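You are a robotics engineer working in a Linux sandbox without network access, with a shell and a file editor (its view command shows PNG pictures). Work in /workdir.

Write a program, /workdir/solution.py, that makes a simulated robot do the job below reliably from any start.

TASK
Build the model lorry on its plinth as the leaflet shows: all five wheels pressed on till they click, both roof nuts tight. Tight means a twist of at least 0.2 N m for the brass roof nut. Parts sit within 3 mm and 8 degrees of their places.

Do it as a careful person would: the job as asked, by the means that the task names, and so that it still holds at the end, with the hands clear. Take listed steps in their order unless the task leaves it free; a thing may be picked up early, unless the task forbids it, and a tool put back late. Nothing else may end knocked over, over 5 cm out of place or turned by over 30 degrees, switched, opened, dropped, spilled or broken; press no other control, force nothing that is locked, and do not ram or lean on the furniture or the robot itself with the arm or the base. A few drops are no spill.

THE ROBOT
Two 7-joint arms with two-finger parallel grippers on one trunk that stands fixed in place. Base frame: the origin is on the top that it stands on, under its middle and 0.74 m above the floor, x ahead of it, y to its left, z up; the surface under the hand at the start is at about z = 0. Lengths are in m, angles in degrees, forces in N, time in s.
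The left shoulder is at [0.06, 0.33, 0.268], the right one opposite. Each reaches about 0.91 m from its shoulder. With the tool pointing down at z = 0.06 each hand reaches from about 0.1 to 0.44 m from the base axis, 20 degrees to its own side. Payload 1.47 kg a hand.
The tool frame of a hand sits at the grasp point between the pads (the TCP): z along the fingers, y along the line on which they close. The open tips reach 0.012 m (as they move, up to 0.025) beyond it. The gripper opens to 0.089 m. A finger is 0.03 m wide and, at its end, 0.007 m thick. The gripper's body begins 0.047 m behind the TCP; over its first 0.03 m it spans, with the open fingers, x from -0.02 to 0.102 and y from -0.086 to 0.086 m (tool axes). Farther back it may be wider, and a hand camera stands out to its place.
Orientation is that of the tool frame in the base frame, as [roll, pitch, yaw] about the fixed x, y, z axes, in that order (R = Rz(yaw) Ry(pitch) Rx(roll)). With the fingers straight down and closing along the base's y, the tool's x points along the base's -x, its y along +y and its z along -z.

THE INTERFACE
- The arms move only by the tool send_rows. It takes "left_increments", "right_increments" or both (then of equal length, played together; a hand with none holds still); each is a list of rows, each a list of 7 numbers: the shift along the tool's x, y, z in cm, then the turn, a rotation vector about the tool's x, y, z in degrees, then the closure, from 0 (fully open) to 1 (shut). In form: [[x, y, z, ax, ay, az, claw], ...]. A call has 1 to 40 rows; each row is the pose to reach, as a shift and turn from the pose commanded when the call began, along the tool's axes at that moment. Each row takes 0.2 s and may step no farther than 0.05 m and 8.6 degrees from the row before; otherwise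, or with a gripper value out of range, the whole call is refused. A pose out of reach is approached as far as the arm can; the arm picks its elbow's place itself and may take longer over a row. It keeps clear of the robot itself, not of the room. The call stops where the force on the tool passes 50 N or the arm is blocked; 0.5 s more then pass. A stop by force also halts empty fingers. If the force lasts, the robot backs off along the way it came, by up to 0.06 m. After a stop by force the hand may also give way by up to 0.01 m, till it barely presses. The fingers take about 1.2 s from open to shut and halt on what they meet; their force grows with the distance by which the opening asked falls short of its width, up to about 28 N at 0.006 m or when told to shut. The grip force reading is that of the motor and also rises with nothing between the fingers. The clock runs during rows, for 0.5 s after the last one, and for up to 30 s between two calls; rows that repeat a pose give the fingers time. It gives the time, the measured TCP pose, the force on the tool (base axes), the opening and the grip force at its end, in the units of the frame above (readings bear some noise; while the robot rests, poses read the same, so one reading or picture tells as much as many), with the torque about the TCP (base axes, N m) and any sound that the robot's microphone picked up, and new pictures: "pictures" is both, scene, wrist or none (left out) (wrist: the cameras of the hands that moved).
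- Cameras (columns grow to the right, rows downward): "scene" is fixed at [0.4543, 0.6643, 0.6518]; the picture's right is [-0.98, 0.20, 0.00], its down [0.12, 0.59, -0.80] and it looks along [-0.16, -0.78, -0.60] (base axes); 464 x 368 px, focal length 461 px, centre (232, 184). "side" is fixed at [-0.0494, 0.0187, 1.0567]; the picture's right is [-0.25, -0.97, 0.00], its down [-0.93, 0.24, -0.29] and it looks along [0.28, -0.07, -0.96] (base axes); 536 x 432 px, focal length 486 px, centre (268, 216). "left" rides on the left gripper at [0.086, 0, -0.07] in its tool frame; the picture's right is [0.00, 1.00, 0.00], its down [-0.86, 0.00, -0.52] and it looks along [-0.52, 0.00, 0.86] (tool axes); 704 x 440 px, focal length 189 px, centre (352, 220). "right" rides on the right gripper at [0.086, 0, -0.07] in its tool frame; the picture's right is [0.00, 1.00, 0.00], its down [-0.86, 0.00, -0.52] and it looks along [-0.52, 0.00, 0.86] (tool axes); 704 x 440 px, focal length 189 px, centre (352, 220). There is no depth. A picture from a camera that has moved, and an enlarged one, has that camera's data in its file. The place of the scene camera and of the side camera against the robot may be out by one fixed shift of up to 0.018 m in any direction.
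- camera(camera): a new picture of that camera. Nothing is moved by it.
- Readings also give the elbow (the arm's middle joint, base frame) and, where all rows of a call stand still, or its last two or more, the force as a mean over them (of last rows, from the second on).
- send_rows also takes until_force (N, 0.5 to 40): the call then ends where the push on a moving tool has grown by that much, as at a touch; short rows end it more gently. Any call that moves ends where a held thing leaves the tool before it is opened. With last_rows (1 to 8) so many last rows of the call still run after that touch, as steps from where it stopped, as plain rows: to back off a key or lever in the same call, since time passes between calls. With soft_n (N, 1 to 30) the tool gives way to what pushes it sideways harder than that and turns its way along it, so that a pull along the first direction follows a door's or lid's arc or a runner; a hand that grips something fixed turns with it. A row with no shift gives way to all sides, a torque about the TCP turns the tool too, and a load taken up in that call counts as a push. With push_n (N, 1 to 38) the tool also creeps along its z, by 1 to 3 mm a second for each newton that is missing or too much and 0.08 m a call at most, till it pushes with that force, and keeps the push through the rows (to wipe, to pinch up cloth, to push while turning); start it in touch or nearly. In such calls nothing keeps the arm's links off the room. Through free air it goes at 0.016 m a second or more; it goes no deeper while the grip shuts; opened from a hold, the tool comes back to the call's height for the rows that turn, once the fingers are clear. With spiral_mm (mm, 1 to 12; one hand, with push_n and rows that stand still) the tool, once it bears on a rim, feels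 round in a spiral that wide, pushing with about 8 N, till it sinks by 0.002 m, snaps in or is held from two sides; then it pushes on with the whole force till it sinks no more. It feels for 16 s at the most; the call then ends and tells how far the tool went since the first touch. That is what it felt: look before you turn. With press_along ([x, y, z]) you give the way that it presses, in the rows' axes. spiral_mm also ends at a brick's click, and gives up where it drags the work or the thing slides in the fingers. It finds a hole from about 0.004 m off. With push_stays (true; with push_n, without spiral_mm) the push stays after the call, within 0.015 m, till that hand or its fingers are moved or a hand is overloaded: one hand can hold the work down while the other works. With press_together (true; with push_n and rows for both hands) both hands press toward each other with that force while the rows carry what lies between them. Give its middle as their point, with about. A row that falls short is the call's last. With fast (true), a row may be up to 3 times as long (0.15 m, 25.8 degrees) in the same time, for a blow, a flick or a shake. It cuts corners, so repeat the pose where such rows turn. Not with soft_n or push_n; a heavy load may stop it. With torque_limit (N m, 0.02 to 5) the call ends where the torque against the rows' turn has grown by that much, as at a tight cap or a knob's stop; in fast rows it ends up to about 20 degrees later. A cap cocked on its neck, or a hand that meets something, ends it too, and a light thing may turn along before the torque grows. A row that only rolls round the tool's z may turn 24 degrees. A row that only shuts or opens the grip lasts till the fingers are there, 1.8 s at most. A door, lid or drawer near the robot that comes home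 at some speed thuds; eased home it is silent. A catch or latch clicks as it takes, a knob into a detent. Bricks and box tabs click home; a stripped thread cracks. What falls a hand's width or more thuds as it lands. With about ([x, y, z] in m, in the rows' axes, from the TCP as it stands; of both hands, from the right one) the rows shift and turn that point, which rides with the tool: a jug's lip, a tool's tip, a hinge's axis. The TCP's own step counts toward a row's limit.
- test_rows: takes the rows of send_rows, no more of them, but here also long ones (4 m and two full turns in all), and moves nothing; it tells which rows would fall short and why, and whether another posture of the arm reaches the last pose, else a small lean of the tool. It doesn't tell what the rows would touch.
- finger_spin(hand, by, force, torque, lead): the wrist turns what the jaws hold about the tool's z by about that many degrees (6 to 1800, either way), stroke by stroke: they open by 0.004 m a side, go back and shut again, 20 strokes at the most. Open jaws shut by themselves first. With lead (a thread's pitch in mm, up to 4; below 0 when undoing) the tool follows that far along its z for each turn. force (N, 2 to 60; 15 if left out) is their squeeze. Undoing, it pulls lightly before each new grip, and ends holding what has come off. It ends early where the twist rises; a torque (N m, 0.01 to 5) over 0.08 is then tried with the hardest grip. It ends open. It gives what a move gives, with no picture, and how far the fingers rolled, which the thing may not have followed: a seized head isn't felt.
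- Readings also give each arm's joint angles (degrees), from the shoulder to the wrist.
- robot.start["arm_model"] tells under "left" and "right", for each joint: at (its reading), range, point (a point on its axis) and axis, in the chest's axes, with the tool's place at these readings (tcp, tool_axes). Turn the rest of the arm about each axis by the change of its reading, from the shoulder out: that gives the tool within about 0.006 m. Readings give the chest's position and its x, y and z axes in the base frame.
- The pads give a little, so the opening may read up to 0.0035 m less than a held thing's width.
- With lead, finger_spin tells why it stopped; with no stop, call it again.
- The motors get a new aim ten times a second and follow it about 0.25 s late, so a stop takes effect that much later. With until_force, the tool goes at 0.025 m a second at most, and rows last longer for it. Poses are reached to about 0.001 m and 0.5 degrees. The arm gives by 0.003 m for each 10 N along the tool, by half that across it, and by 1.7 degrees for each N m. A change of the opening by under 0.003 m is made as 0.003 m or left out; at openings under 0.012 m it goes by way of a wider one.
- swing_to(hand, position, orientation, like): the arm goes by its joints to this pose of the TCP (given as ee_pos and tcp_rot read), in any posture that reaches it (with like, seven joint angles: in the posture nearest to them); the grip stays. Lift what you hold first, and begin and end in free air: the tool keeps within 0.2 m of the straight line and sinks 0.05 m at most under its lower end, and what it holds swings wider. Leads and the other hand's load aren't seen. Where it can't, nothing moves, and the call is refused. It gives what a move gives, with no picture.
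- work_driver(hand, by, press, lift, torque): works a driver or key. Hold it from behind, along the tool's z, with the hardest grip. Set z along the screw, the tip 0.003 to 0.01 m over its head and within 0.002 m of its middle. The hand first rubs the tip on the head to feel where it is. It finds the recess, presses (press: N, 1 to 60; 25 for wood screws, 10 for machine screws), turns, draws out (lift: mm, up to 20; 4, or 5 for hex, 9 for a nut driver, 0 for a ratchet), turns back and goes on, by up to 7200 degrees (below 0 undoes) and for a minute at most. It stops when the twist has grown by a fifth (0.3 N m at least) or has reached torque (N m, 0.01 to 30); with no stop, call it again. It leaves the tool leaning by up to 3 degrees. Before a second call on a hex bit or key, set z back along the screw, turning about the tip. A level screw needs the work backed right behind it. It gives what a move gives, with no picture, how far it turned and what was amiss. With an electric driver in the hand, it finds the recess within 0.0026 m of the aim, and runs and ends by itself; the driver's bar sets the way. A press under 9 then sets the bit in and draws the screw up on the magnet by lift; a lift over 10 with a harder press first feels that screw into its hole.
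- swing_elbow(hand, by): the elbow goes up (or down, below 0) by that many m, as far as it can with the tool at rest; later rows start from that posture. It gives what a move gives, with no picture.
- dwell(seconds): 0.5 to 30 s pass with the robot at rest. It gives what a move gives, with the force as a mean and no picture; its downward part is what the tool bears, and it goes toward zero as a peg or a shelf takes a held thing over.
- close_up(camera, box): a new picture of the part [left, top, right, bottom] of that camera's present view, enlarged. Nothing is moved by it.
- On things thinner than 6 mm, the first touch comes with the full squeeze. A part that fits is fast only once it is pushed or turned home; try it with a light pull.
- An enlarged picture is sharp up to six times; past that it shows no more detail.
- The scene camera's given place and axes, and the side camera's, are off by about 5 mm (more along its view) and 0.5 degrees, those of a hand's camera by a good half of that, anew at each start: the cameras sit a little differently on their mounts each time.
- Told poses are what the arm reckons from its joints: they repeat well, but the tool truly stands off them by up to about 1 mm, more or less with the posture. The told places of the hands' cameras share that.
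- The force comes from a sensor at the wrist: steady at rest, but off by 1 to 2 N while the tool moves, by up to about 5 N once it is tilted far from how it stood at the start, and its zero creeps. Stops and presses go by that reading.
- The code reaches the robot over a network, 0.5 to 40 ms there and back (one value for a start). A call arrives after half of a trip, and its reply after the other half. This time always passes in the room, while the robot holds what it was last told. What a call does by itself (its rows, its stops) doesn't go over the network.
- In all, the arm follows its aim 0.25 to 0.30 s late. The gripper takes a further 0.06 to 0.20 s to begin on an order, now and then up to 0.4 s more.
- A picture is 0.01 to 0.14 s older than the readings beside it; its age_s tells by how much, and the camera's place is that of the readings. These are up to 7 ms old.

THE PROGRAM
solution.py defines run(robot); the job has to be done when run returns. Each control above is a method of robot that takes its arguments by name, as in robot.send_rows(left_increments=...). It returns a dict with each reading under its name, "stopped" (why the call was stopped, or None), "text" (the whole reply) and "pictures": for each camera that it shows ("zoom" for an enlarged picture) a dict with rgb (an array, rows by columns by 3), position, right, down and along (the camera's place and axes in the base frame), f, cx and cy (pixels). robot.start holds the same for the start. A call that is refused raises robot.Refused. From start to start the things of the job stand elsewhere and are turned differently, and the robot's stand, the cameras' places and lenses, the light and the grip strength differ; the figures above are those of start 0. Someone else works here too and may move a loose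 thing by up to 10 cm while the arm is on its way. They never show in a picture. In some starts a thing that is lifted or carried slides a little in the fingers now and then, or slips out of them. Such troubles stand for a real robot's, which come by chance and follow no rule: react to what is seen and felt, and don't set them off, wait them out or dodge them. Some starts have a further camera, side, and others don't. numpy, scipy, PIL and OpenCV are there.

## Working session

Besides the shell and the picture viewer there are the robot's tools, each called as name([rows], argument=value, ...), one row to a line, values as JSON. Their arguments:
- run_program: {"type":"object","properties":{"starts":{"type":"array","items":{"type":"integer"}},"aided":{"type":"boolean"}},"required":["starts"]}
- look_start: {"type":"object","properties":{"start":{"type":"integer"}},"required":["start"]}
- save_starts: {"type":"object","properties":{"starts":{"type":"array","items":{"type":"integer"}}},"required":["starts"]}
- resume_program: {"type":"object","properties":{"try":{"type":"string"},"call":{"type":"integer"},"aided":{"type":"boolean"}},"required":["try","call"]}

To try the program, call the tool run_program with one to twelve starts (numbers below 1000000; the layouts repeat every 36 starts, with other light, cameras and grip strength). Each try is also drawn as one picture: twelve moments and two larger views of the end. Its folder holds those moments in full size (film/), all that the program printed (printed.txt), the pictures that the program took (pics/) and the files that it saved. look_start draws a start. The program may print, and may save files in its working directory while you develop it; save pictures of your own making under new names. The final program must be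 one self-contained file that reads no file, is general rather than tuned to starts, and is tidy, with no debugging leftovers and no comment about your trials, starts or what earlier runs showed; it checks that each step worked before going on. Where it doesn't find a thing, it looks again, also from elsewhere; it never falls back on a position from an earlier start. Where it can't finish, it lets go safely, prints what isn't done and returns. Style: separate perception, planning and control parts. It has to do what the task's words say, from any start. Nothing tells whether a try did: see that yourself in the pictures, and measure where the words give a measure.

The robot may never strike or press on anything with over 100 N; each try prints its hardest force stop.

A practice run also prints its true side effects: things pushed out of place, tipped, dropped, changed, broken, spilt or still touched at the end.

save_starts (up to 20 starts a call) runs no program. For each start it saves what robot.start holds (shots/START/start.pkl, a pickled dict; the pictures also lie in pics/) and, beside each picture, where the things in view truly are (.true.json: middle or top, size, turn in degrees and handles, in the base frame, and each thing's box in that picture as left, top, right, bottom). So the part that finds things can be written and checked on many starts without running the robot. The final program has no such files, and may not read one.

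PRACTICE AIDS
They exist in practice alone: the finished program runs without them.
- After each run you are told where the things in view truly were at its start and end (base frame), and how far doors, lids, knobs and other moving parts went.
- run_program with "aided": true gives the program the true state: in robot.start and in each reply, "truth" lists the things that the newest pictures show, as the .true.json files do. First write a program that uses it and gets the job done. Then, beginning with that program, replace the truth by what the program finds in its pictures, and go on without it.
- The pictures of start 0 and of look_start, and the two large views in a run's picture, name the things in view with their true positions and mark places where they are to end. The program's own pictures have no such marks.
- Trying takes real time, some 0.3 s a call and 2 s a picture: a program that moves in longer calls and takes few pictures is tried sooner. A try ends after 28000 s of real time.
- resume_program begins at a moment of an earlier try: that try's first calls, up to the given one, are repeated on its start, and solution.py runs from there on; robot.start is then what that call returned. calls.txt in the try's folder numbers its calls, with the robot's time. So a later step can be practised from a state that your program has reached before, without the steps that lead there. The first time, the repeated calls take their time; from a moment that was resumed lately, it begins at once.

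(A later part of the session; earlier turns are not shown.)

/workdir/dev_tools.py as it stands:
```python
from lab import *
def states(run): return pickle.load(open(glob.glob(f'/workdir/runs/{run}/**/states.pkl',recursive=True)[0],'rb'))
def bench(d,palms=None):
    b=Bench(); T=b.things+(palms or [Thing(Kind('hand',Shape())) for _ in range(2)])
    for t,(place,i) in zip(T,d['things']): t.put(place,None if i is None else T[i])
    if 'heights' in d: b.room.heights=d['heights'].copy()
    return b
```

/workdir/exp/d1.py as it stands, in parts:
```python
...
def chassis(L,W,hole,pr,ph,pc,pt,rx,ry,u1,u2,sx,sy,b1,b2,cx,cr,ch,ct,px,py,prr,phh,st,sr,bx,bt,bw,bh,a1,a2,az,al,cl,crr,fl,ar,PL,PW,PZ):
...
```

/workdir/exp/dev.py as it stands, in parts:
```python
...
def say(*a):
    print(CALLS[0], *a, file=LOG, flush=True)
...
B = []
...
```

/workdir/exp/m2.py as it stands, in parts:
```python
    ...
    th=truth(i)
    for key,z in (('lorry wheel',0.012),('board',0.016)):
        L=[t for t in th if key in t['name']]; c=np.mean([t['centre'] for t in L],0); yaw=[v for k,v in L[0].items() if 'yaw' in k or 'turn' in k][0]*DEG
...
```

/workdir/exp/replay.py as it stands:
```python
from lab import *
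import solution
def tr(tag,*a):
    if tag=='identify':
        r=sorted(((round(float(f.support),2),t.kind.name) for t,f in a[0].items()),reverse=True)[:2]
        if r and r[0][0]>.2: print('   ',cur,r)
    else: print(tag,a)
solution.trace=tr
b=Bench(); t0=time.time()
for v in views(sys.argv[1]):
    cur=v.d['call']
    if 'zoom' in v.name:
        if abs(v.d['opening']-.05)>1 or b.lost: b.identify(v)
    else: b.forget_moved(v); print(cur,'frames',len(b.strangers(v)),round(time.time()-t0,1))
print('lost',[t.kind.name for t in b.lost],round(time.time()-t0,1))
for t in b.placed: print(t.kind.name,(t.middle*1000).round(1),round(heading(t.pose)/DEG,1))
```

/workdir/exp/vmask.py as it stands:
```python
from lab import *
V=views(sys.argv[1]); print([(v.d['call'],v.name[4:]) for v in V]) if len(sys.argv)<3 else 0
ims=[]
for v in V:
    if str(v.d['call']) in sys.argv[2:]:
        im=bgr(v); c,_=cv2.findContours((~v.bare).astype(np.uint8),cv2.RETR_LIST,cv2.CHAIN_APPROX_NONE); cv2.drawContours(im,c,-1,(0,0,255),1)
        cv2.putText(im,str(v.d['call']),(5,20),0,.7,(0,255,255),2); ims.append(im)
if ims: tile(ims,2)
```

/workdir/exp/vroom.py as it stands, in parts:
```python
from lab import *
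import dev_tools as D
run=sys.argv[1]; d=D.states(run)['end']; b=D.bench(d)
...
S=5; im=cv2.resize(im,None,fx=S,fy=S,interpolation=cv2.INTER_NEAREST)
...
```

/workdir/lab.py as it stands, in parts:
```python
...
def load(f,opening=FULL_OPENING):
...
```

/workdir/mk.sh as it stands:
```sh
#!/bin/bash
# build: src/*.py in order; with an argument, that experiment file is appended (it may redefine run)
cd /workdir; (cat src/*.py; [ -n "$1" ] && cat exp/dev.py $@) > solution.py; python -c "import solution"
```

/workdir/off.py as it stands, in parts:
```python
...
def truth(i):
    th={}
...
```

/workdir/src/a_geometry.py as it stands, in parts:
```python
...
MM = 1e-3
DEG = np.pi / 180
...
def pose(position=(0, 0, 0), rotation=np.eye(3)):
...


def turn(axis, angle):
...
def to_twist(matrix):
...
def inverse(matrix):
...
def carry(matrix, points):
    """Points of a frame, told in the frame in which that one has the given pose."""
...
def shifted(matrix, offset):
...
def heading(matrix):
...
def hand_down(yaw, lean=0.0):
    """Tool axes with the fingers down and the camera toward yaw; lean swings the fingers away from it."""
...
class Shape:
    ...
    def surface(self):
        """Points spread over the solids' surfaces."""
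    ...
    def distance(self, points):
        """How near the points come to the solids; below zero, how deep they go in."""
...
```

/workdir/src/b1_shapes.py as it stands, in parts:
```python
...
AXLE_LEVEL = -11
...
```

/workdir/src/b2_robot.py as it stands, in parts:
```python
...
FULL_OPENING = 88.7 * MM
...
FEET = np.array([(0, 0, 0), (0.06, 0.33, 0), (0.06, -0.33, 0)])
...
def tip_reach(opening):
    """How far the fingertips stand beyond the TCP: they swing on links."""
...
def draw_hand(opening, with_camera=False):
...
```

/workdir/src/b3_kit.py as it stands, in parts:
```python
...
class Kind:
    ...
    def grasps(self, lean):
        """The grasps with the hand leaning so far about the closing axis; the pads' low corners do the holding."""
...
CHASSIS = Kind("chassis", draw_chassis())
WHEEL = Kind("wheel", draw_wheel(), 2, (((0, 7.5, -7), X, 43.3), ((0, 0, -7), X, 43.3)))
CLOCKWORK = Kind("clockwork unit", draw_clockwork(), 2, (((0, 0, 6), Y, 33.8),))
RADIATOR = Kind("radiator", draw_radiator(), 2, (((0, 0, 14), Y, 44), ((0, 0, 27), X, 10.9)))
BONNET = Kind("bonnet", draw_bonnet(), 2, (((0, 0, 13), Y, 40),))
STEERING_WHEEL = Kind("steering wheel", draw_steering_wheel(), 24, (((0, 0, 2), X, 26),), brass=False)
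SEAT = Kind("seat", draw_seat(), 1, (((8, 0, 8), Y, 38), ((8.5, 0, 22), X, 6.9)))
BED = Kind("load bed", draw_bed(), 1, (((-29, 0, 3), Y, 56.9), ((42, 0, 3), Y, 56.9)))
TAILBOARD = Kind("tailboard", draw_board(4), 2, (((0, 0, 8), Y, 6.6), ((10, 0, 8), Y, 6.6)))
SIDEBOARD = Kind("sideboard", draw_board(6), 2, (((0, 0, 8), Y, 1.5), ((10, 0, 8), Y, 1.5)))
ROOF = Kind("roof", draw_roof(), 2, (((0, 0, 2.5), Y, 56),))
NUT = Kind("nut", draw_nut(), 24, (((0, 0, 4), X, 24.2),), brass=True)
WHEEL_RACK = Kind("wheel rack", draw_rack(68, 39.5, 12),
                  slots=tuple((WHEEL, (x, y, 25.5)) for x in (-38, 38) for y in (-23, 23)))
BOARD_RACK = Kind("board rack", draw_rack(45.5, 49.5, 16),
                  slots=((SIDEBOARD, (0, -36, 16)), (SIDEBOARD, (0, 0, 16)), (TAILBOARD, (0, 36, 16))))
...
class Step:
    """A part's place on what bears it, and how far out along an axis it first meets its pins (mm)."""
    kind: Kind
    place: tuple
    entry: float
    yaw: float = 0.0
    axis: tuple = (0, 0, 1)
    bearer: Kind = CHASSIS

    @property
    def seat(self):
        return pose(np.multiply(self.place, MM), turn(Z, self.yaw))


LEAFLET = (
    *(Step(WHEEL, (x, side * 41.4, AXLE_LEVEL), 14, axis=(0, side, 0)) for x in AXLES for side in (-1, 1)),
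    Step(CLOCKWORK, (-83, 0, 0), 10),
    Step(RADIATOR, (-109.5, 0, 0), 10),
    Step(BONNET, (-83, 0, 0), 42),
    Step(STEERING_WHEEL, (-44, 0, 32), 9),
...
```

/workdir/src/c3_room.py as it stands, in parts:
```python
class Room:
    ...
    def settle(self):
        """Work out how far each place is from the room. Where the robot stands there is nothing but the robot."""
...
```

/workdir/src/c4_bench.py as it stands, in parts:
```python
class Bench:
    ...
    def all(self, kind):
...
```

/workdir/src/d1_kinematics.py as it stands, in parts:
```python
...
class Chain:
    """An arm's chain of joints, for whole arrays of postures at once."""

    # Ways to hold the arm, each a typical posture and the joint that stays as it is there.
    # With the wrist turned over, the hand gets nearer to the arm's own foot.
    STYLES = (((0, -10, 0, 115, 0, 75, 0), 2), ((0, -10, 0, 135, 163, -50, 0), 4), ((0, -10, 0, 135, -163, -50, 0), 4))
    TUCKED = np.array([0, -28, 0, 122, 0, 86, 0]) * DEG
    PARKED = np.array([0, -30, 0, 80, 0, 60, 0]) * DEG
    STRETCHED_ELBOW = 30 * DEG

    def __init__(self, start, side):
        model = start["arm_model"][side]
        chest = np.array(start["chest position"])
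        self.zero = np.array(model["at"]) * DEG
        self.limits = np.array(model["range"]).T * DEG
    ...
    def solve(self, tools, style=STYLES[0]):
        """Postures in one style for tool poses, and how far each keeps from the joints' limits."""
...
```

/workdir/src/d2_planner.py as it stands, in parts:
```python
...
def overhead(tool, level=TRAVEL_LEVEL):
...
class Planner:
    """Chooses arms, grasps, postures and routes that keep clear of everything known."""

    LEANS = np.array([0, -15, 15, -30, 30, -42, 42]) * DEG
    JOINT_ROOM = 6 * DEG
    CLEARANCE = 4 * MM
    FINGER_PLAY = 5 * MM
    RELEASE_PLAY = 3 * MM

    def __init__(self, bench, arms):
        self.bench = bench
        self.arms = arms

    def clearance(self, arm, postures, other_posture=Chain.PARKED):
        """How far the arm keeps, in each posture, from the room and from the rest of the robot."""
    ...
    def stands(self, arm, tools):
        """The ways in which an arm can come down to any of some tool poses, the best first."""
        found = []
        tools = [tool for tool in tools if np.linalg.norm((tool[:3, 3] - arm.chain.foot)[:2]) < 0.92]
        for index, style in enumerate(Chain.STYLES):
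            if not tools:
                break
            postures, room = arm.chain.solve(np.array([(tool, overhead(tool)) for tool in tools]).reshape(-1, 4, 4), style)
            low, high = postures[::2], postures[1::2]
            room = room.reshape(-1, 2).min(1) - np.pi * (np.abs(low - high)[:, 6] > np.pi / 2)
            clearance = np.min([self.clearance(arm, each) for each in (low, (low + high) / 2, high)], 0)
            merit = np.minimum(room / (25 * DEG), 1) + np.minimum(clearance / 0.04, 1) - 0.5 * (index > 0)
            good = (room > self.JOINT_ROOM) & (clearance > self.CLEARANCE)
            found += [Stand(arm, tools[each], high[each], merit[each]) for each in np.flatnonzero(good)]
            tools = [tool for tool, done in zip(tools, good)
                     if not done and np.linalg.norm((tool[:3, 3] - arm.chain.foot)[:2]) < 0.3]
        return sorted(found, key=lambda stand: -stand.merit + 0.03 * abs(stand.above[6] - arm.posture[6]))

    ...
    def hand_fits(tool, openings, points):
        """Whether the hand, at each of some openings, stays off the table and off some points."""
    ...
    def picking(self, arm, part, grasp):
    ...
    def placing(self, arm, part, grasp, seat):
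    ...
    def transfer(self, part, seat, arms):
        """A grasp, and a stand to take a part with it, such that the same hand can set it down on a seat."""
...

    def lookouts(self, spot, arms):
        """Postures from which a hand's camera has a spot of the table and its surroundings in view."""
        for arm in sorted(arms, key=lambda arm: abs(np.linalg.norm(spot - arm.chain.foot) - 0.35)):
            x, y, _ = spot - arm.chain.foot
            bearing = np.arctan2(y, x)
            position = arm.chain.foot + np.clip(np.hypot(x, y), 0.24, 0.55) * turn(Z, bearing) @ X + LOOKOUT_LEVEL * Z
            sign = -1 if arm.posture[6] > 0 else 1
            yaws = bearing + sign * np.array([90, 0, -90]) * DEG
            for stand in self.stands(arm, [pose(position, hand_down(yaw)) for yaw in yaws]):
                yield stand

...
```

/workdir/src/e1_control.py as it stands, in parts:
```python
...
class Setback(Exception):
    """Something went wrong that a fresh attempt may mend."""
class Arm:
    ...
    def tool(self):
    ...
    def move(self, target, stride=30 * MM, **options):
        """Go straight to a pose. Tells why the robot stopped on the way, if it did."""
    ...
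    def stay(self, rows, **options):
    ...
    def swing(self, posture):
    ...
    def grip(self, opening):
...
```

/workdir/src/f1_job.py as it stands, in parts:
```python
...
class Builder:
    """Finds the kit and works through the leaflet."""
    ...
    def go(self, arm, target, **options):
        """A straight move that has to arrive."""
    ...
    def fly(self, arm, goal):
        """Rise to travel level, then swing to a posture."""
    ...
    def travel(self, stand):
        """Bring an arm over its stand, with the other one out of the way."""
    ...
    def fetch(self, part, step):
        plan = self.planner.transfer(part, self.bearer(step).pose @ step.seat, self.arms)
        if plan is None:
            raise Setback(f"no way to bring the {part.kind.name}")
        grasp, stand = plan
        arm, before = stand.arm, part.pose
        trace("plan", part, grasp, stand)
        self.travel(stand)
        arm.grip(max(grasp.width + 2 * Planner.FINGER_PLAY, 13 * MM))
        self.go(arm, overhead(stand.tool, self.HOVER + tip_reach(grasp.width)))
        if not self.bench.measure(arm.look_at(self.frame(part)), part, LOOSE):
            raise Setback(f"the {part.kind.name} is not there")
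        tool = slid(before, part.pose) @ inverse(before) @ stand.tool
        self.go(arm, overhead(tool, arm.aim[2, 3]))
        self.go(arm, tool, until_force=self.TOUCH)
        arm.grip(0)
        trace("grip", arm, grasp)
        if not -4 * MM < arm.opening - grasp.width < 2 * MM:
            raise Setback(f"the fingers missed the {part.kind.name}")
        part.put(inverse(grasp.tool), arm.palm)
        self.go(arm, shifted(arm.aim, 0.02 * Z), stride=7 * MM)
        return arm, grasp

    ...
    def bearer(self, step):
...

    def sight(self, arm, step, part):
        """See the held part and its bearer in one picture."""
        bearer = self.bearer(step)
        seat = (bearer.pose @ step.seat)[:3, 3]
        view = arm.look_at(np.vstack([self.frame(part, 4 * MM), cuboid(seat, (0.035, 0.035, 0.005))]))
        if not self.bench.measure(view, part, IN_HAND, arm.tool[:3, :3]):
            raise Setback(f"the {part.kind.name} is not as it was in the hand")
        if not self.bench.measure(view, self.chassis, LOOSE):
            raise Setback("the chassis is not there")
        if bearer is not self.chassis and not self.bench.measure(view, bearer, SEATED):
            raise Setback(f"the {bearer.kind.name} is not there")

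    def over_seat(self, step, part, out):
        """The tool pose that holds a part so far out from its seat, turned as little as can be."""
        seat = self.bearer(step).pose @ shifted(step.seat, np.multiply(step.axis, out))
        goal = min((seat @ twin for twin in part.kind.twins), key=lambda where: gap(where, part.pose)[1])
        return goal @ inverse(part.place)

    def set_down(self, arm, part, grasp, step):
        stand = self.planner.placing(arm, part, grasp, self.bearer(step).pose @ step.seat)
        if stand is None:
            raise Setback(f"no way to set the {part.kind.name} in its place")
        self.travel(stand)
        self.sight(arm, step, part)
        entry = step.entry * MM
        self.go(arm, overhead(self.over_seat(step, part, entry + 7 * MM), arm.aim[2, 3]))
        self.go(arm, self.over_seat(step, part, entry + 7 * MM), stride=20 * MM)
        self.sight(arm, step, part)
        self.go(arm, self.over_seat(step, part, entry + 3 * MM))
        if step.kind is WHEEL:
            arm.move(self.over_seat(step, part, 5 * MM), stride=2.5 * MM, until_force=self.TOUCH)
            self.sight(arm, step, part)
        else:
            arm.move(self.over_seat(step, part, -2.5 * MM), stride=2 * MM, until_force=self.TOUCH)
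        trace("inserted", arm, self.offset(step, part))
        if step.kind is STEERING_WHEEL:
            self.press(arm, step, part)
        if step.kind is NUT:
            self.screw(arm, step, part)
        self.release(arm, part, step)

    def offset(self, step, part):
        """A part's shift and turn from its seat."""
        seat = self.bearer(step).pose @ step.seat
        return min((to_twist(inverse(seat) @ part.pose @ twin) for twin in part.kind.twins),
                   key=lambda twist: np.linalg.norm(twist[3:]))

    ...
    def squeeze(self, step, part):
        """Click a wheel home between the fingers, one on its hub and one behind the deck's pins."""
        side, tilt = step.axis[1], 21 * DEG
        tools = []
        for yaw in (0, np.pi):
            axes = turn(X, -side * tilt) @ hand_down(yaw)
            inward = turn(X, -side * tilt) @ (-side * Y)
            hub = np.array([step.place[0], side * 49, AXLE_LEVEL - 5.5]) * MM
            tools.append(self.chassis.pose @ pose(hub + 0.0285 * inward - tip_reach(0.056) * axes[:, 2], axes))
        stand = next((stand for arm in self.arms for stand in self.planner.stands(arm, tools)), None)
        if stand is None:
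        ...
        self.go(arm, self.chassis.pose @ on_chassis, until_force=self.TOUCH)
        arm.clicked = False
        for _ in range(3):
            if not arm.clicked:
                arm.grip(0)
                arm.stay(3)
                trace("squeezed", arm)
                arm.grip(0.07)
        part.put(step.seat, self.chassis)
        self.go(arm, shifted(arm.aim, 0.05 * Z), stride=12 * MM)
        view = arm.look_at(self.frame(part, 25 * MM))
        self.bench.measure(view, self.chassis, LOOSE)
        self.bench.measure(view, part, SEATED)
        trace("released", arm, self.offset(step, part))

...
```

```bash
cd /workdir && cat >> dev_tools.py <<'EOF'
def builder(run,key='end'):
    class R:
        start=pickle.load(open(glob.glob(f'/workdir/runs/{run}/**/first.pkl',recursive=True)[0],'rb'))
    b=Builder(R); d=states(run)[key]
    T=b.bench.things+[a.palm for a in b.arms]
    for t,(place,i) in zip(T,d['things']): t.put(place,None if i is None else T[i])
    b.fitted.update({LEAFLET[s]:T[t] for s,t in d['fitted'].items()})
    b.bench.room.heights=d['heights'].copy(); b.bench.room.settle()
    for a in b.arms: a.__dict__.update(d['arms'][a.side])
    b.arms.sort(key=lambda a:a.side!=d['first'])
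    return b
def from_truth(i):
    class R: start=start(i)
    b=Builder(R); t=truth(i); B=b.bench
    def get(n): return [x for x in t if n in x['name']]
    def put(kind,c,yaw,k=0):
        th=B.all(kind)[k]; Rm=turn(Z,yaw*DEG); m=Rm@kind.shape.middle; th.put(pose([c[0]-m[0],c[1]-m[1],0],Rm)@kind.upright)
    for n,kind in (('chassis',CHASSIS),('clockwork',CLOCKWORK),('bonnet',BONNET),('radiator',RADIATOR),('seat',SEAT),('cab roof',ROOF),('bed',BED),('steering',STEERING_WHEEL),('nut',NUT)):
        x=get(n)[0]; put(kind,x['centre'],x['yaw'])
    put(NUT,[.35,-.1],0,1); B.all(NUT)[1].put(None)
    w=get('lorry wheel'); put(WHEEL_RACK,np.mean([x['centre'] for x in w],0),w[0]['yaw'])
    s=get('board'); c=np.mean([x['centre'] for x in s],0); d=np.subtract(get('tailboard')[0]['centre'],c); put(BOARD_RACK,c,np.arctan2(d[1],d[0])/DEG-90)
    return b
EOF
cat > exp/m14.py <<'EOF'
from lab import *
import dev_tools as D
b=D.builder('018_start0'); P=b.planner; part=b.bench.all(WHEEL)[0]; seat=b.chassis.pose@LEAFLET[0].seat
for g in list(WHEEL.grasps(0)):
    print('on part',draw_hand(g.width+MM).distance(carry(inverse(g.tool),WHEEL.shape.surface)))
    for a in b.arms:
        for base,pts in((part.pose,b.bench.surface(part.middle,part)),(seat,b.bench.surface(seat[:3,3],part))):
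            tools=[base@t@g.tool for t in WHEEL.twins]
            print(a.side,len(P.stands(a,tools)),[round(draw_hand(.05,True).distance(carry(inverse(t),pts))*1000,1) for t in tools])
EOF
python -m exp.m14 | head -12
```

```text
on part 0.000623774951055929
right 2 [np.float64(7.4), np.float64(7.4)]
right 2 [np.float64(-5.9), np.float64(-0.1)]
left 2 [np.float64(7.4), np.float64(7.4)]
left 2 [np.float64(-5.9), np.float64(-0.1)]
on part 0.000623774951055929
right 2 [np.float64(7.4), np.float64(7.4)]
right 2 [np.float64(-5.9), np.float64(-0.6)]
left 2 [np.float64(7.4), np.float64(7.4)]
left 2 [np.float64(-5.9), np.float64(-0.6)]
on part 0.000623774951055929
right 2 [np.float64(7.4), np.float64(7.4)]
```

```bash
cd /workdir && python - <<'EOF'
s=open('src/b3_kit.py').read()
s=s.replace('''    """A part's place on what bears it, and how far out along an axis it first meets its pins (mm)."""''','''    """A part's place on what bears it; how far out along an axis it meets its pins, and is let go (mm)."""''')
s=s.replace('''    bearer: Kind = CHASSIS

    @property
    def seat(self):
        return pose(np.multiply(self.place, MM), turn(Z, self.yaw))
''','''    bearer: Kind = CHASSIS
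    short: float = 0.0

    def seat(self, out=0.0):
        return pose(np.multiply(self.place, MM) + np.multiply(self.axis, out), turn(Z, self.yaw))
''').replace("14, axis=(0, side, 0))","14, axis=(0, side, 0), short=5.5)")
open('src/b3_kit.py','w').write(s)
s=open('src/f1_job.py').read()
s=s.replace("self.planner.transfer(part, self.bearer(step).pose @ step.seat, self.arms)","self.planner.transfer(part, self.seat(step, step.short * MM), self.arms)")
s=s.replace("self.planner.placing(arm, part, grasp, self.bearer(step).pose @ step.seat)","self.planner.placing(arm, part, grasp, self.seat(step, step.short * MM))")
s=s.replace("seat = (bearer.pose @ step.seat)[:3, 3]","seat = self.seat(step)[:3, 3]")
s=s.replace("seat = self.bearer(step).pose @ shifted(step.seat, np.multiply(step.axis, out))","seat = self.seat(step, out)")
s=s.replace("seat = self.bearer(step).pose @ step.seat\n","seat = self.seat(step)\n").replace("part.put(step.seat, ","part.put(step.seat(), ")
s=s.replace("self.over_seat(step, part, 5 * MM)","self.over_seat(step, part, step.short * MM)")
s=s.replace('''    def sight(self''','''    def seat(self, step, out=0.0):
        return self.bearer(step).pose @ step.seat(out)

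    def sight(self''')
a=s.index("        side, tilt = step.axis[1]"); b=s.index("        if stand is None:\n            raise Setback(\"no way to press")
s=s[:a]+"        stand = self.planner.squeezing(step, self.chassis, self.arms)\n"+s[b:]
open('src/f1_job.py','w').write(s)
s=open('src/d2_planner.py').read()
s=s.replace('''    def lookouts(self''','''    def squeezing(self, step, chassis, arms):
        """A stand with one fingertip on a wheel's hub, just under the axle, and the other behind the deck's pins."""
        side = step.axis[1]
        tilt = turn(X, -side * 21 * DEG)
        hub = np.array([step.place[0], side * 49, AXLE_LEVEL - 5.5]) * MM
        middle = hub + tilt @ [0, -side * 0.0285, tip_reach(0.056)]
        tools = [chassis.pose @ pose(middle, tilt @ hand_down(yaw)) for yaw in (0, np.pi)]
        return next((stand for arm in arms for stand in self.stands(arm, tools)), None)

    def lookouts(self''')
open('src/d2_planner.py','w').write(s)
EOF
./mk.sh; cat > exp/feas.py <<'EOF'
from lab import *
import dev_tools as D
def check(b,tag):
    out=[]; t0=time.time(); bad=0
    for i,step in enumerate(LEAFLET):
        if step in b.fitted: continue
        parts=[t for t in b.bench.all(step.kind) if t not in b.fitted.values()]
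        part=parts[0]
        if part.place is None: part.put(b.bench.all(NUT)[0].first)
        part.first=part.pose
        p=b.planner.transfer(part,b.seat(step,step.short*MM),b.arms)
        if p: g,s=p; out.append(s.arm.side[0]+('%.0f'%(np.arccos(min(1,-g.tool[2,2]))/DEG)).replace('0','',1 if g.tool[2,2]<-.999 else 0)+('f' if abs(s.above[4])>2 else '')); b.arms.sort(key=lambda a:a is not s.arm)
        else:
            can=lambda f:''.join(a.side[0] for a in b.arms if any(f(a,g) for l in (Planner.LEANS if part.kind is not NUT else [0]) for g in part.kind.grasps(l)))
            out.append('[%s pick:%s put:%s]'%(step.kind.name[:6],can(lambda a,g:b.planner.picking(a,part,g)),can(lambda a,g:b.planner.placing(a,part,g,b.seat(step,step.short*MM)))))
        if step.kind is WHEEL and not b.planner.squeezing(step,b.chassis,b.arms): out.append('[SQ]')
        part.put(step.seat(),b.bearer(step)); b.fitted[step]=part
    print(tag,' '.join(out),'%.0fs'%(time.time()-t0),flush=True)
for a in sys.argv[1:]:
    check(D.from_truth(int(a)) if a.isdigit() else D.builder(a),a)
EOF
export OMP_NUM_THREADS=1 OPENBLAS_NUM_THREADS=1; python -m exp.feas 018_start0; (python -m exp.feas $(seq 0 17) > v/f1.txt & python -m exp.feas $(seq 18 35) > v/f2.txt; wait); cat v/f1.txt v/f2.txt
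```

```text
018_start0 r r r r15 r r30 r rf r r r rf r r [nut pick: put:rl] r 9s
0 r r r r r r r rf r r r rf r r r r 9s
1 r l r r15 [SQ] l15f r r l l r rf [sidebo pick: put:rl] l15 l l l 17s
2 l l rf rf l l [bonnet pick: put:lr] l r r rf r15f r15f r15 r r 12s
3 l l l l l l l l l r r l l l [nut pick: put:lr] [nut pick: put:lr] 9s
4 l [wheel pick:lr put:] [SQ] r r l l l l l r15f r r r r r r 16s
5 r r r l r r r rf r r r r r r r r 8s
6 l l l l l l [bonnet pick:lr put:lr] l l r rf r30f l l r r 11s
7 rf r rf rf r r r r r r r r r r rf rf 8s
8 r lf r r r lf l l r r l l15 l l l l 10s
9 [wheel pick:lr put:] [SQ] l r [SQ] r [clockw pick:rl put:] l [bonnet pick:lr put:] r r r r r r r [nut pick:r put:] r 20s
10 r r r r r r r [steeri pick: put:rl] l r l l l l l l 13s
11 r42 r42 r r r r r r r r l l l r r r 14s
12 r r r l l l r l r r l l l l r r 7s
13 r r r r r42 r r r r r l l l r r r 11s
14 l l l r [SQ] r r r r l r r rf rf r r r 9s
15 r r r r [clockw pick: put:rl] l [bonnet pick: put:lr] l r rf l [sidebo pick:r put:lr] l15 l l l 16s
16 r r r [SQ] r r r r r r rf r r r r r r 9s
17 r r r r r r [bonnet pick:rl put:rl] r r rf r l l l r r 12s
18 r r r r r l15f l l r r r l l r r r 10s
19 lf r r r l r15 r r l r r l l l l l 10s
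20 l r42 r r r r15 [bonnet pick:rl put:r] l r r r r r r r r 13s
21 r r r r r r l l l r l l l l r r 9s
22 r r r r r l l r r rf rf r15f r15f r r r 10s
23 l r r r r42 r r r rf rf rf rf rf r r r 10s
24 [wheel pick: put:lr] l42f r r r r r r l r rf [sidebo pick: put:rl] r30f r r r 19s
25 r r r r l l l l l r l r15f l15 l l l 9s
26 l l r r l l l l r15 r l l l l l l 10s
27 rf [wheel pick:rl put:] [SQ] rf rf r15 r30 [bonnet pick:rl put:] r r r r r r r r r 19s
28 r r r r r [radiat pick:l put:rl] r r r r r l l l l l 14s
29 r r r r r r l r l r r rf rf r l l 8s
30 l42 r r r r r r r r r l l l l l l 14s
31 l [wheel pick:lr put:] [SQ] l l r r r l l l r l r r r r 15s
32 [wheel pick:lr put:lr] r r r r r r r l r l l15 l l l l 14s
33 r r r15 [SQ] r r r r r r15f r r r r rf r r 8s
34 r r42 r r r r l l l r r l r r r r 12s
35 r r r r r r r l r r l [sidebo pick:r put:lr] l15 l l l 13s
```

```bash
cd /workdir && python - <<'EOF'
s=open('src/d1_kinematics.py').read()
s=s.replace('''    # With the wrist turned over, the hand gets nearer to the arm's own foot.
    STYLES = (((0, -10, 0, 115, 0, 75, 0), 2), ((0, -10, 0, 135, 163, -50, 0), 4), ((0, -10, 0, 135, -163, -50, 0), 4))
''','''    # The elbow out to a side gets round obstacles and the wrist's stop; the wrist turned over gets nearer to the foot.
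    STYLES = (((0, -10, 0, 115, 0, 75, 0), 2),
              ((0, -20, 40, 115, 0, 75, 0), 2), ((0, -20, -40, 115, 0, 75, 0), 2),
              ((0, -10, 0, 135, 163, -50, 0), 4), ((0, -10, 0, 135, -163, -50, 0), 4))
''')
open('src/d1_kinematics.py','w').write(s)
s=open('src/d2_planner.py').read()
s=s.replace('''            tools = [tool for tool, done in zip(tools, good)
                     if not done and np.linalg.norm((tool[:3, 3] - arm.chain.foot)[:2]) < 0.3]
''','''            tools = [tool for tool, done in zip(tools, good) if not done]
''').replace("- 0.5 * (index > 0)","- 0.15 * index").replace("JOINT_ROOM = 6 * DEG","JOINT_ROOM = 4 * DEG")
open('src/d2_planner.py','w').write(s)
EOF
./mk.sh; cat > exp/why.py <<'EOF'
from lab import *
import dev_tools as D
names={k.name.split()[0]:k for k in (WHEEL,CLOCKWORK,BONNET,NUT,STEERING_WHEEL,SIDEBOARD,RADIATOR)}
for arg in sys.argv[1:]:
    i,n,k=arg.split(':'); b=D.from_truth(int(i)) if i.isdigit() else D.builder(i); part=b.bench.all(names[n])[int(k)]; P=b.planner
    print(arg,part.middle[:2].round(3),'yaw',round(heading(part.pose)/DEG),'feet',np.linalg.norm(FEET-part.middle*[1,1,0],axis=1).round(2))
    pts=b.bench.surface(part.middle,part)
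    for a in b.arms:
        res=[]
        for lean in P.LEANS:
            G=list(part.kind.grasps(lean)); tools=[part.pose@t@g.tool for g in G for t in part.kind.twins]; W=[g.width for g in G for t in part.kind.twins]
            fits=np.array([P.hand_fits(t,(w,max(w+.01,.013)),pts) for t,w in zip(tools,W)]); best=(-999,-999)
            for st in Chain.STYLES:
                q,room=a.chain.solve(np.array([(t,overhead(t)) for t in tools]).reshape(-1,4,4),st); c=P.clearance(a,q).reshape(-1,2); r=room.reshape(-1,2).min(1)
                for j in np.flatnonzero(fits&(r>P.JOINT_ROOM)): best=max(best,tuple(np.round(c[j]*1000).astype(int).tolist()),key=min)
            res.append(f'{lean/DEG:.0f}:{fits.sum()}{best if best[0]>-999 else ""}')
        print('  ',a.side,*res)
EOF
export OMP_NUM_THREADS=1 OPENBLAS_NUM_THREADS=1; python -m exp.why 018_start0:nut:0 3:nut:0 10:steering:0 1:sideboard:0 24:sideboard:0 2:bonnet:0 15:bonnet:0 15:clockwork:0 24:wheel:0 28:radiator:0
```

```text
018_start0:nut:0 [ 0.132 -0.438] yaw 0 feet [0.46 0.77 0.13]
   right 0:48(-9, -12) -15:48(16, -12) 15:48(27, 8) -30:48(10, 4) 30:48(39, 19) -42:48(30, 17) 42:48(39, 23)
   left 0:48 -15:48 15:48 -30:48(-11, -42) 30:48(-11, -42) -42:48(-8, -36) 42:48(-8, -36)
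3:nut:0 [ 0.189 -0.281] yaw 40 feet [0.34 0.62 0.14]
   left 0:48(-2, -5) -15:48(22, -5) 15:48(35, 16) -30:48(22, 7) 30:42(49, 26) -42:48(38, 25) 42:38(52, 30)
   right 0:48(-2, -5) -15:48(22, -5) 15:48(35, 16) -30:48(17, 11) 30:42(43, 26) -42:48(38, 25) 42:38(52, 30)
10:steering:0 [0.136 0.254] yaw 173 feet [0.29 0.11 0.59]
   left 0:48(-32, -32) -15:48(-4, -28) 15:48(7, -13) -30:48(-5, -18) 30:38(18, -4) -42:48(7, -4) 42:28(20, -5)
   right 0:48(-32, -32) -15:48(-4, -28) 15:48(7, -13) -30:48(-5, -18) 30:38(18, -4) -42:48(7, -4) 42:28(20, -5)
1:sideboard:0 [ 0.198 -0.299] yaw -92 feet [0.36 0.64 0.14]
   left 0:5(4, -23) -15:8(16, -14) 15:4 -30:4 30:4 -42:4 42:4
   right 0:5(4, -23) -15:8(16, -14) 15:4(-2, -30) -30:4(-4, -33) 30:4(-4, -33) -42:4(2, -28) 42:4(2, -28)
24:sideboard:0 [ 0.187 -0.298] yaw -74 feet [0.35 0.64 0.13]
   left 0:8(-9, -40) -15:8(-8, -38) 15:8(-15, -38) -30:8(-5, -30) 30:8(-5, -30) -42:8(2, -20) 42:8(2, -20)
   right 0:8(-9, -40) -15:8(-5, -35) 15:8(-5, -35) -30:8(5, -25) 30:8(5, -25) -42:8(16, -14) 42:8(16, -14)
2:bonnet:0 [ 0.183 -0.372] yaw 86 feet [0.41 0.71 0.13]
   left 0:4 -15:4(-12, -44) 15:4(-12, -44) -30:4(-13, -45) 30:4(-13, -45) -42:4(-34, -41) 42:4(-34, -41)
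   right 0:4(-10, -38) -15:4(1, -30) 15:4(1, -30) -30:4(15, -17) 30:4(15, -17) -42:4(24, -4) 42:4(24, -4)
15:bonnet:0 [-0.04   0.112] yaw 179 feet [0.12 0.24 0.45]
   left 0:4 -15:4(-54, 2) 15:4(-54, 2) -30:4 30:4(-14, 6) -42:4(-13, 13) 42:4(-13, 13)
   right 0:4(-18, -16) -15:4(-5, 2) 15:4(-5, 2) -30:4(-8, 12) 30:4(-8, 12) -42:4(0, 6) 42:4(0, 6)
15:clockwork:0 [0.028 0.209] yaw 90 feet [0.21 0.13 0.54]
   left 0:4 -15:4 15:4 -30:4 30:4 -42:4(-58, -56) 42:2
   right 0:4(-14, -23) -15:4(-25, -48) 15:4(-15, 2) -30:4(-3, -16) 30:4(24, 13) -42:4(-16, 11) 42:2
24:wheel:0 [0.075 0.226] yaw -92 feet [0.24 0.11 0.56]
   left 0:8 -15:8 15:8 -30:8(-17, -48) 30:8(-17, -48) -42:8(2, -24) 42:8(2, -24)
   right 0:8(-33, -61) -15:8(-21, -52) 15:8(-21, -52) -30:8(-6, -37) 30:8(-6, -37) -42:8(2, -24) 42:8(2, -24)
28:radiator:0 [0.169 0.301] yaw -166 feet [0.35 0.11 0.64]
   left 0:8(-27, -31) -15:8(-2, -32) 15:8(8, -9) -30:8(1, -14) 30:8(24, 0) -42:8(10, 0) 42:8(29, 4)
   right 0:8(-27, -31) -15:8(-2, -32) 15:8(8, -9) -30:8(1, -14) 30:8(11, -14) -42:8(8, -7) 42:8(18, -7)
```

```bash
cd /workdir
cat > exp/j2.py <<'EOF'
import re
RESUME=('018_start0',34)
def main(b):
    R,L=sorted(b.arms,key=lambda a:a.side!='right'); robot=b.robot
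    def probe(pts,w):
        rows=[]
        for p in pts:
            t=to_twist(inverse(R.aim)@pose(p,R.aim[:3,:3])); rows.append([*(t[:3]*100),*(t[3:]/DEG),1-w/FULL_OPENING])
        x=robot.test_rows(right_increments=[list(map(float,r)) for r in rows])['text']
        m=re.search(r'\(row (\d+): (.*?); short by ([\d.]+)',x)
        return '%3.0f%s'%((np.linalg.norm((pts[int(m[1])-1]-L.chain.foot)[:2])+float(m[3]))*1000,'' if 'other arm' in m[2] else '?') if m else 'ok'
    d=turn(Z,-70*DEG)@X
    for j1 in (-70,20,110):
        b.fly(R,R.chain.solve([pose([.35,-.1,.3],hand_down(0))])[0][0])
        L.swing(np.r_[j1*DEG*.5,Chain.PARKED[1:]]) if j1==-70 else L.swing(np.r_[(j1-45)*DEG,Chain.PARKED[1:]])
        L.swing(np.r_[j1*DEG,-35*DEG,0,35*DEG,0,30*DEG,0] if j1==-70 else np.r_[j1*DEG,Chain.PARKED[1:]])
        for yaw in ((-70,20,-25,110) if j1==20 else (-70,20)):
            b.fly(R,R.chain.solve([pose(L.chain.foot+.3*d+.22*Z,hand_down(yaw*DEG))])[0][0])
            for w in ((.013,.05) if yaw==20 else (.05,)):
                R.grip(w)
                say('J1',j1,'yaw rel',yaw+70,'w',w,[probe([L.chain.foot+r*d+z*Z for r in np.arange(.24,.06,-.01)],w) for z in (.03,.1,.16,.21)])
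        if j1==-70: L.swing(np.r_[-35*DEG,Chain.PARKED[1:]])
    L.swing(np.r_[55*DEG,Chain.PARKED[1:]]); L.swing(Chain.PARKED)
    part=b.bench.all(SIDEBOARD)[1]; arm,g=b.fetch(part,LEAFLET[11]) if 0 else (R,next(SIDEBOARD.grasps(0)))
    st=b.planner.picking(R,part,g); b.travel(st); R.grip(.013); b.go(R,overhead(st.tool,.09)); b.go(R,st.tool,until_force=4); R.grip(0); f=R.force
    for k in range(4):
        s=R.move(shifted(R.aim,[0,-.004,0]),stride=.002,until_force=12); say('drag',s,R.force-f)
        if s: break
    R.grip(.013); R.move(overhead(R.aim))
    T=b.chassis.pose@pose([.02,0,-.012+tip_reach(.0635)],hand_down(0)); st=b.planner.stands(R,[T,T@pose(rotation=turn(Z,np.pi))])[0]
    b.travel(st); R.grip(.076); b.go(R,overhead(st.tool,.14)); b.go(R,st.tool,until_force=4); f=R.force; R.grip(0); say('deck',R.opening)
    R.move(shifted(R.aim,.01*Z),stride=.003); R.stay(3); say('weight',R.force-f,R.torque)
    R.move(pose(R.aim[:3,3]+[.065,0,0],turn(Z,-35*DEG)@R.aim[:3,:3]),stride=.01); R.move(shifted(R.aim,-.01*Z),stride=.003); R.grip(.076); R.move(overhead(R.aim))
EOF
./mk.sh exp/j2.py
```

```text
(no output)
```

resume_program(try="018_start0", call=34)

```text
start 0: the program ran to its end; ended at 82 s after 56 calls; force stops 0; side effects: none; picture: runs/019_start0/film.png
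truly, at the start (base frame, m): lorry chassis middle [0.337, -0.117, 0.067], turned -72.0 degrees; small clockwork unit middle [0.314, 0.139, 0.019], turned -55.0 degrees; teal bonnet middle [0.391, 0.124, 0.016], turned 150.0 degrees; brass radiator middle [0.444, 0.222, 0.021], turned 47.0 degrees; red cab seat middle [0.261, 0.249, 0.02], turned 74.0 degrees; cream cab roof middle [0.573, -0.429, 0.005], turned 75.0 degrees; wooden load bed middle [0.443, -0.483, 0.025], turned -22.0 degrees; teal sideboard middle [0.284, -0.322, 0.024], turned -97.0 degrees; teal sideboard middle [0.32, -0.326, 0.024], turned -97.0 degrees; cream tailboard middle [0.356, -0.331, 0.024], turned -97.0 degrees; lorry wheel middle [0.136, 0.125, 0.026], turned -95.0 degrees; lorry wheel middle [0.13, 0.049, 0.026], turned -95.0 degrees; lorry wheel middle [0.182, 0.121, 0.026], turned -95.0 degrees; lorry wheel middle [0.175, 0.045, 0.026], turned -95.0 degrees; steering wheel middle [0.151, -0.14, 0.005], turned 17.0 degrees; brass roof nut middle [0.274, -0.514, 0.007], turned -177.0 degrees
truly, at the end (base frame, m): lorry chassis middle [0.337, -0.117, 0.067], turned -72.0 degrees; small clockwork unit middle [0.314, 0.139, 0.019], turned -55.0 degrees; teal bonnet middle [0.391, 0.124, 0.016], turned 150.0 degrees; brass radiator middle [0.444, 0.222, 0.021], turned 47.0 degrees; red cab seat middle [0.261, 0.249, 0.02], turned 74.0 degrees; cream cab roof middle [0.573, -0.429, 0.005], turned 75.0 degrees; wooden load bed middle [0.443, -0.483, 0.025], turned -22.0 degrees; teal sideboard middle [0.284, -0.322, 0.024], turned -97.0 degrees; teal sideboard middle [0.32, -0.326, 0.024], turned -97.0 degrees; cream tailboard middle [0.356, -0.331, 0.024], turned -97.0 degrees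; lorry wheel middle [0.136, 0.125, 0.026], turned -95.0 degrees; lorry wheel middle [0.13, 0.049, 0.026], turned -95.0 degrees; lorry wheel middle [0.182, 0.121, 0.026], turned -95.0 degrees; lorry wheel middle [0.175, 0.045, 0.026], turned -95.0 degrees; steering wheel middle [0.151, -0.14, 0.005], turned 17.0 degrees; brass roof nut middle [0.274, -0.514, 0.007], turned -177.0 degrees
.py", line 1622, in call
    r = getattr(self._r, name)(**k)
    return self._answer()
           ~~~~~~~~~~~~^^
Refused: it found no way there; nothing moved

fitted 0
```

```bash
cd /workdir && head -14 runs/019_start0/log.txt | cut -c1-200
```

```text
43 J1 -70 yaw rel 0 w 0.05 ['178', '195', '196', '211']
49 J1 -70 yaw rel 90 w 0.013 ['178', '195', '210', '209']
54 J1 -70 yaw rel 90 w 0.05 ['178', '195', '210', '209']
64 J1 20 yaw rel 0 w 0.05 ['139', '139', '159', '146']
70 J1 20 yaw rel 90 w 0.013 ['139', '148', '150', '151']
75 J1 20 yaw rel 90 w 0.05 ['148?', '148', '150', '169']
81 J1 20 yaw rel 45 w 0.05 ['139', '139', '163', '154']
87 J1 20 yaw rel 180 w 0.05 ['171?', '174', '201', '196']
90 Traceback (most recent call last):
  File "solution.py", line 1635, in run
    try: (main if 'main' in globals() else Builder.build)(b)
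         ~~~~~~~~~~~~~~~~~~~~~~~~~~~~~~~~~~~~~~~~~~~~~~~~^^^
  File "solution.py", line 1655, in main
    L.swing(np.r_[j1*DEG,-35*DEG,0,35*DEG,0,30*DEG,0] if j1==-70 else np.r_[j1*DEG,Chain.PARKED[1:]])
```

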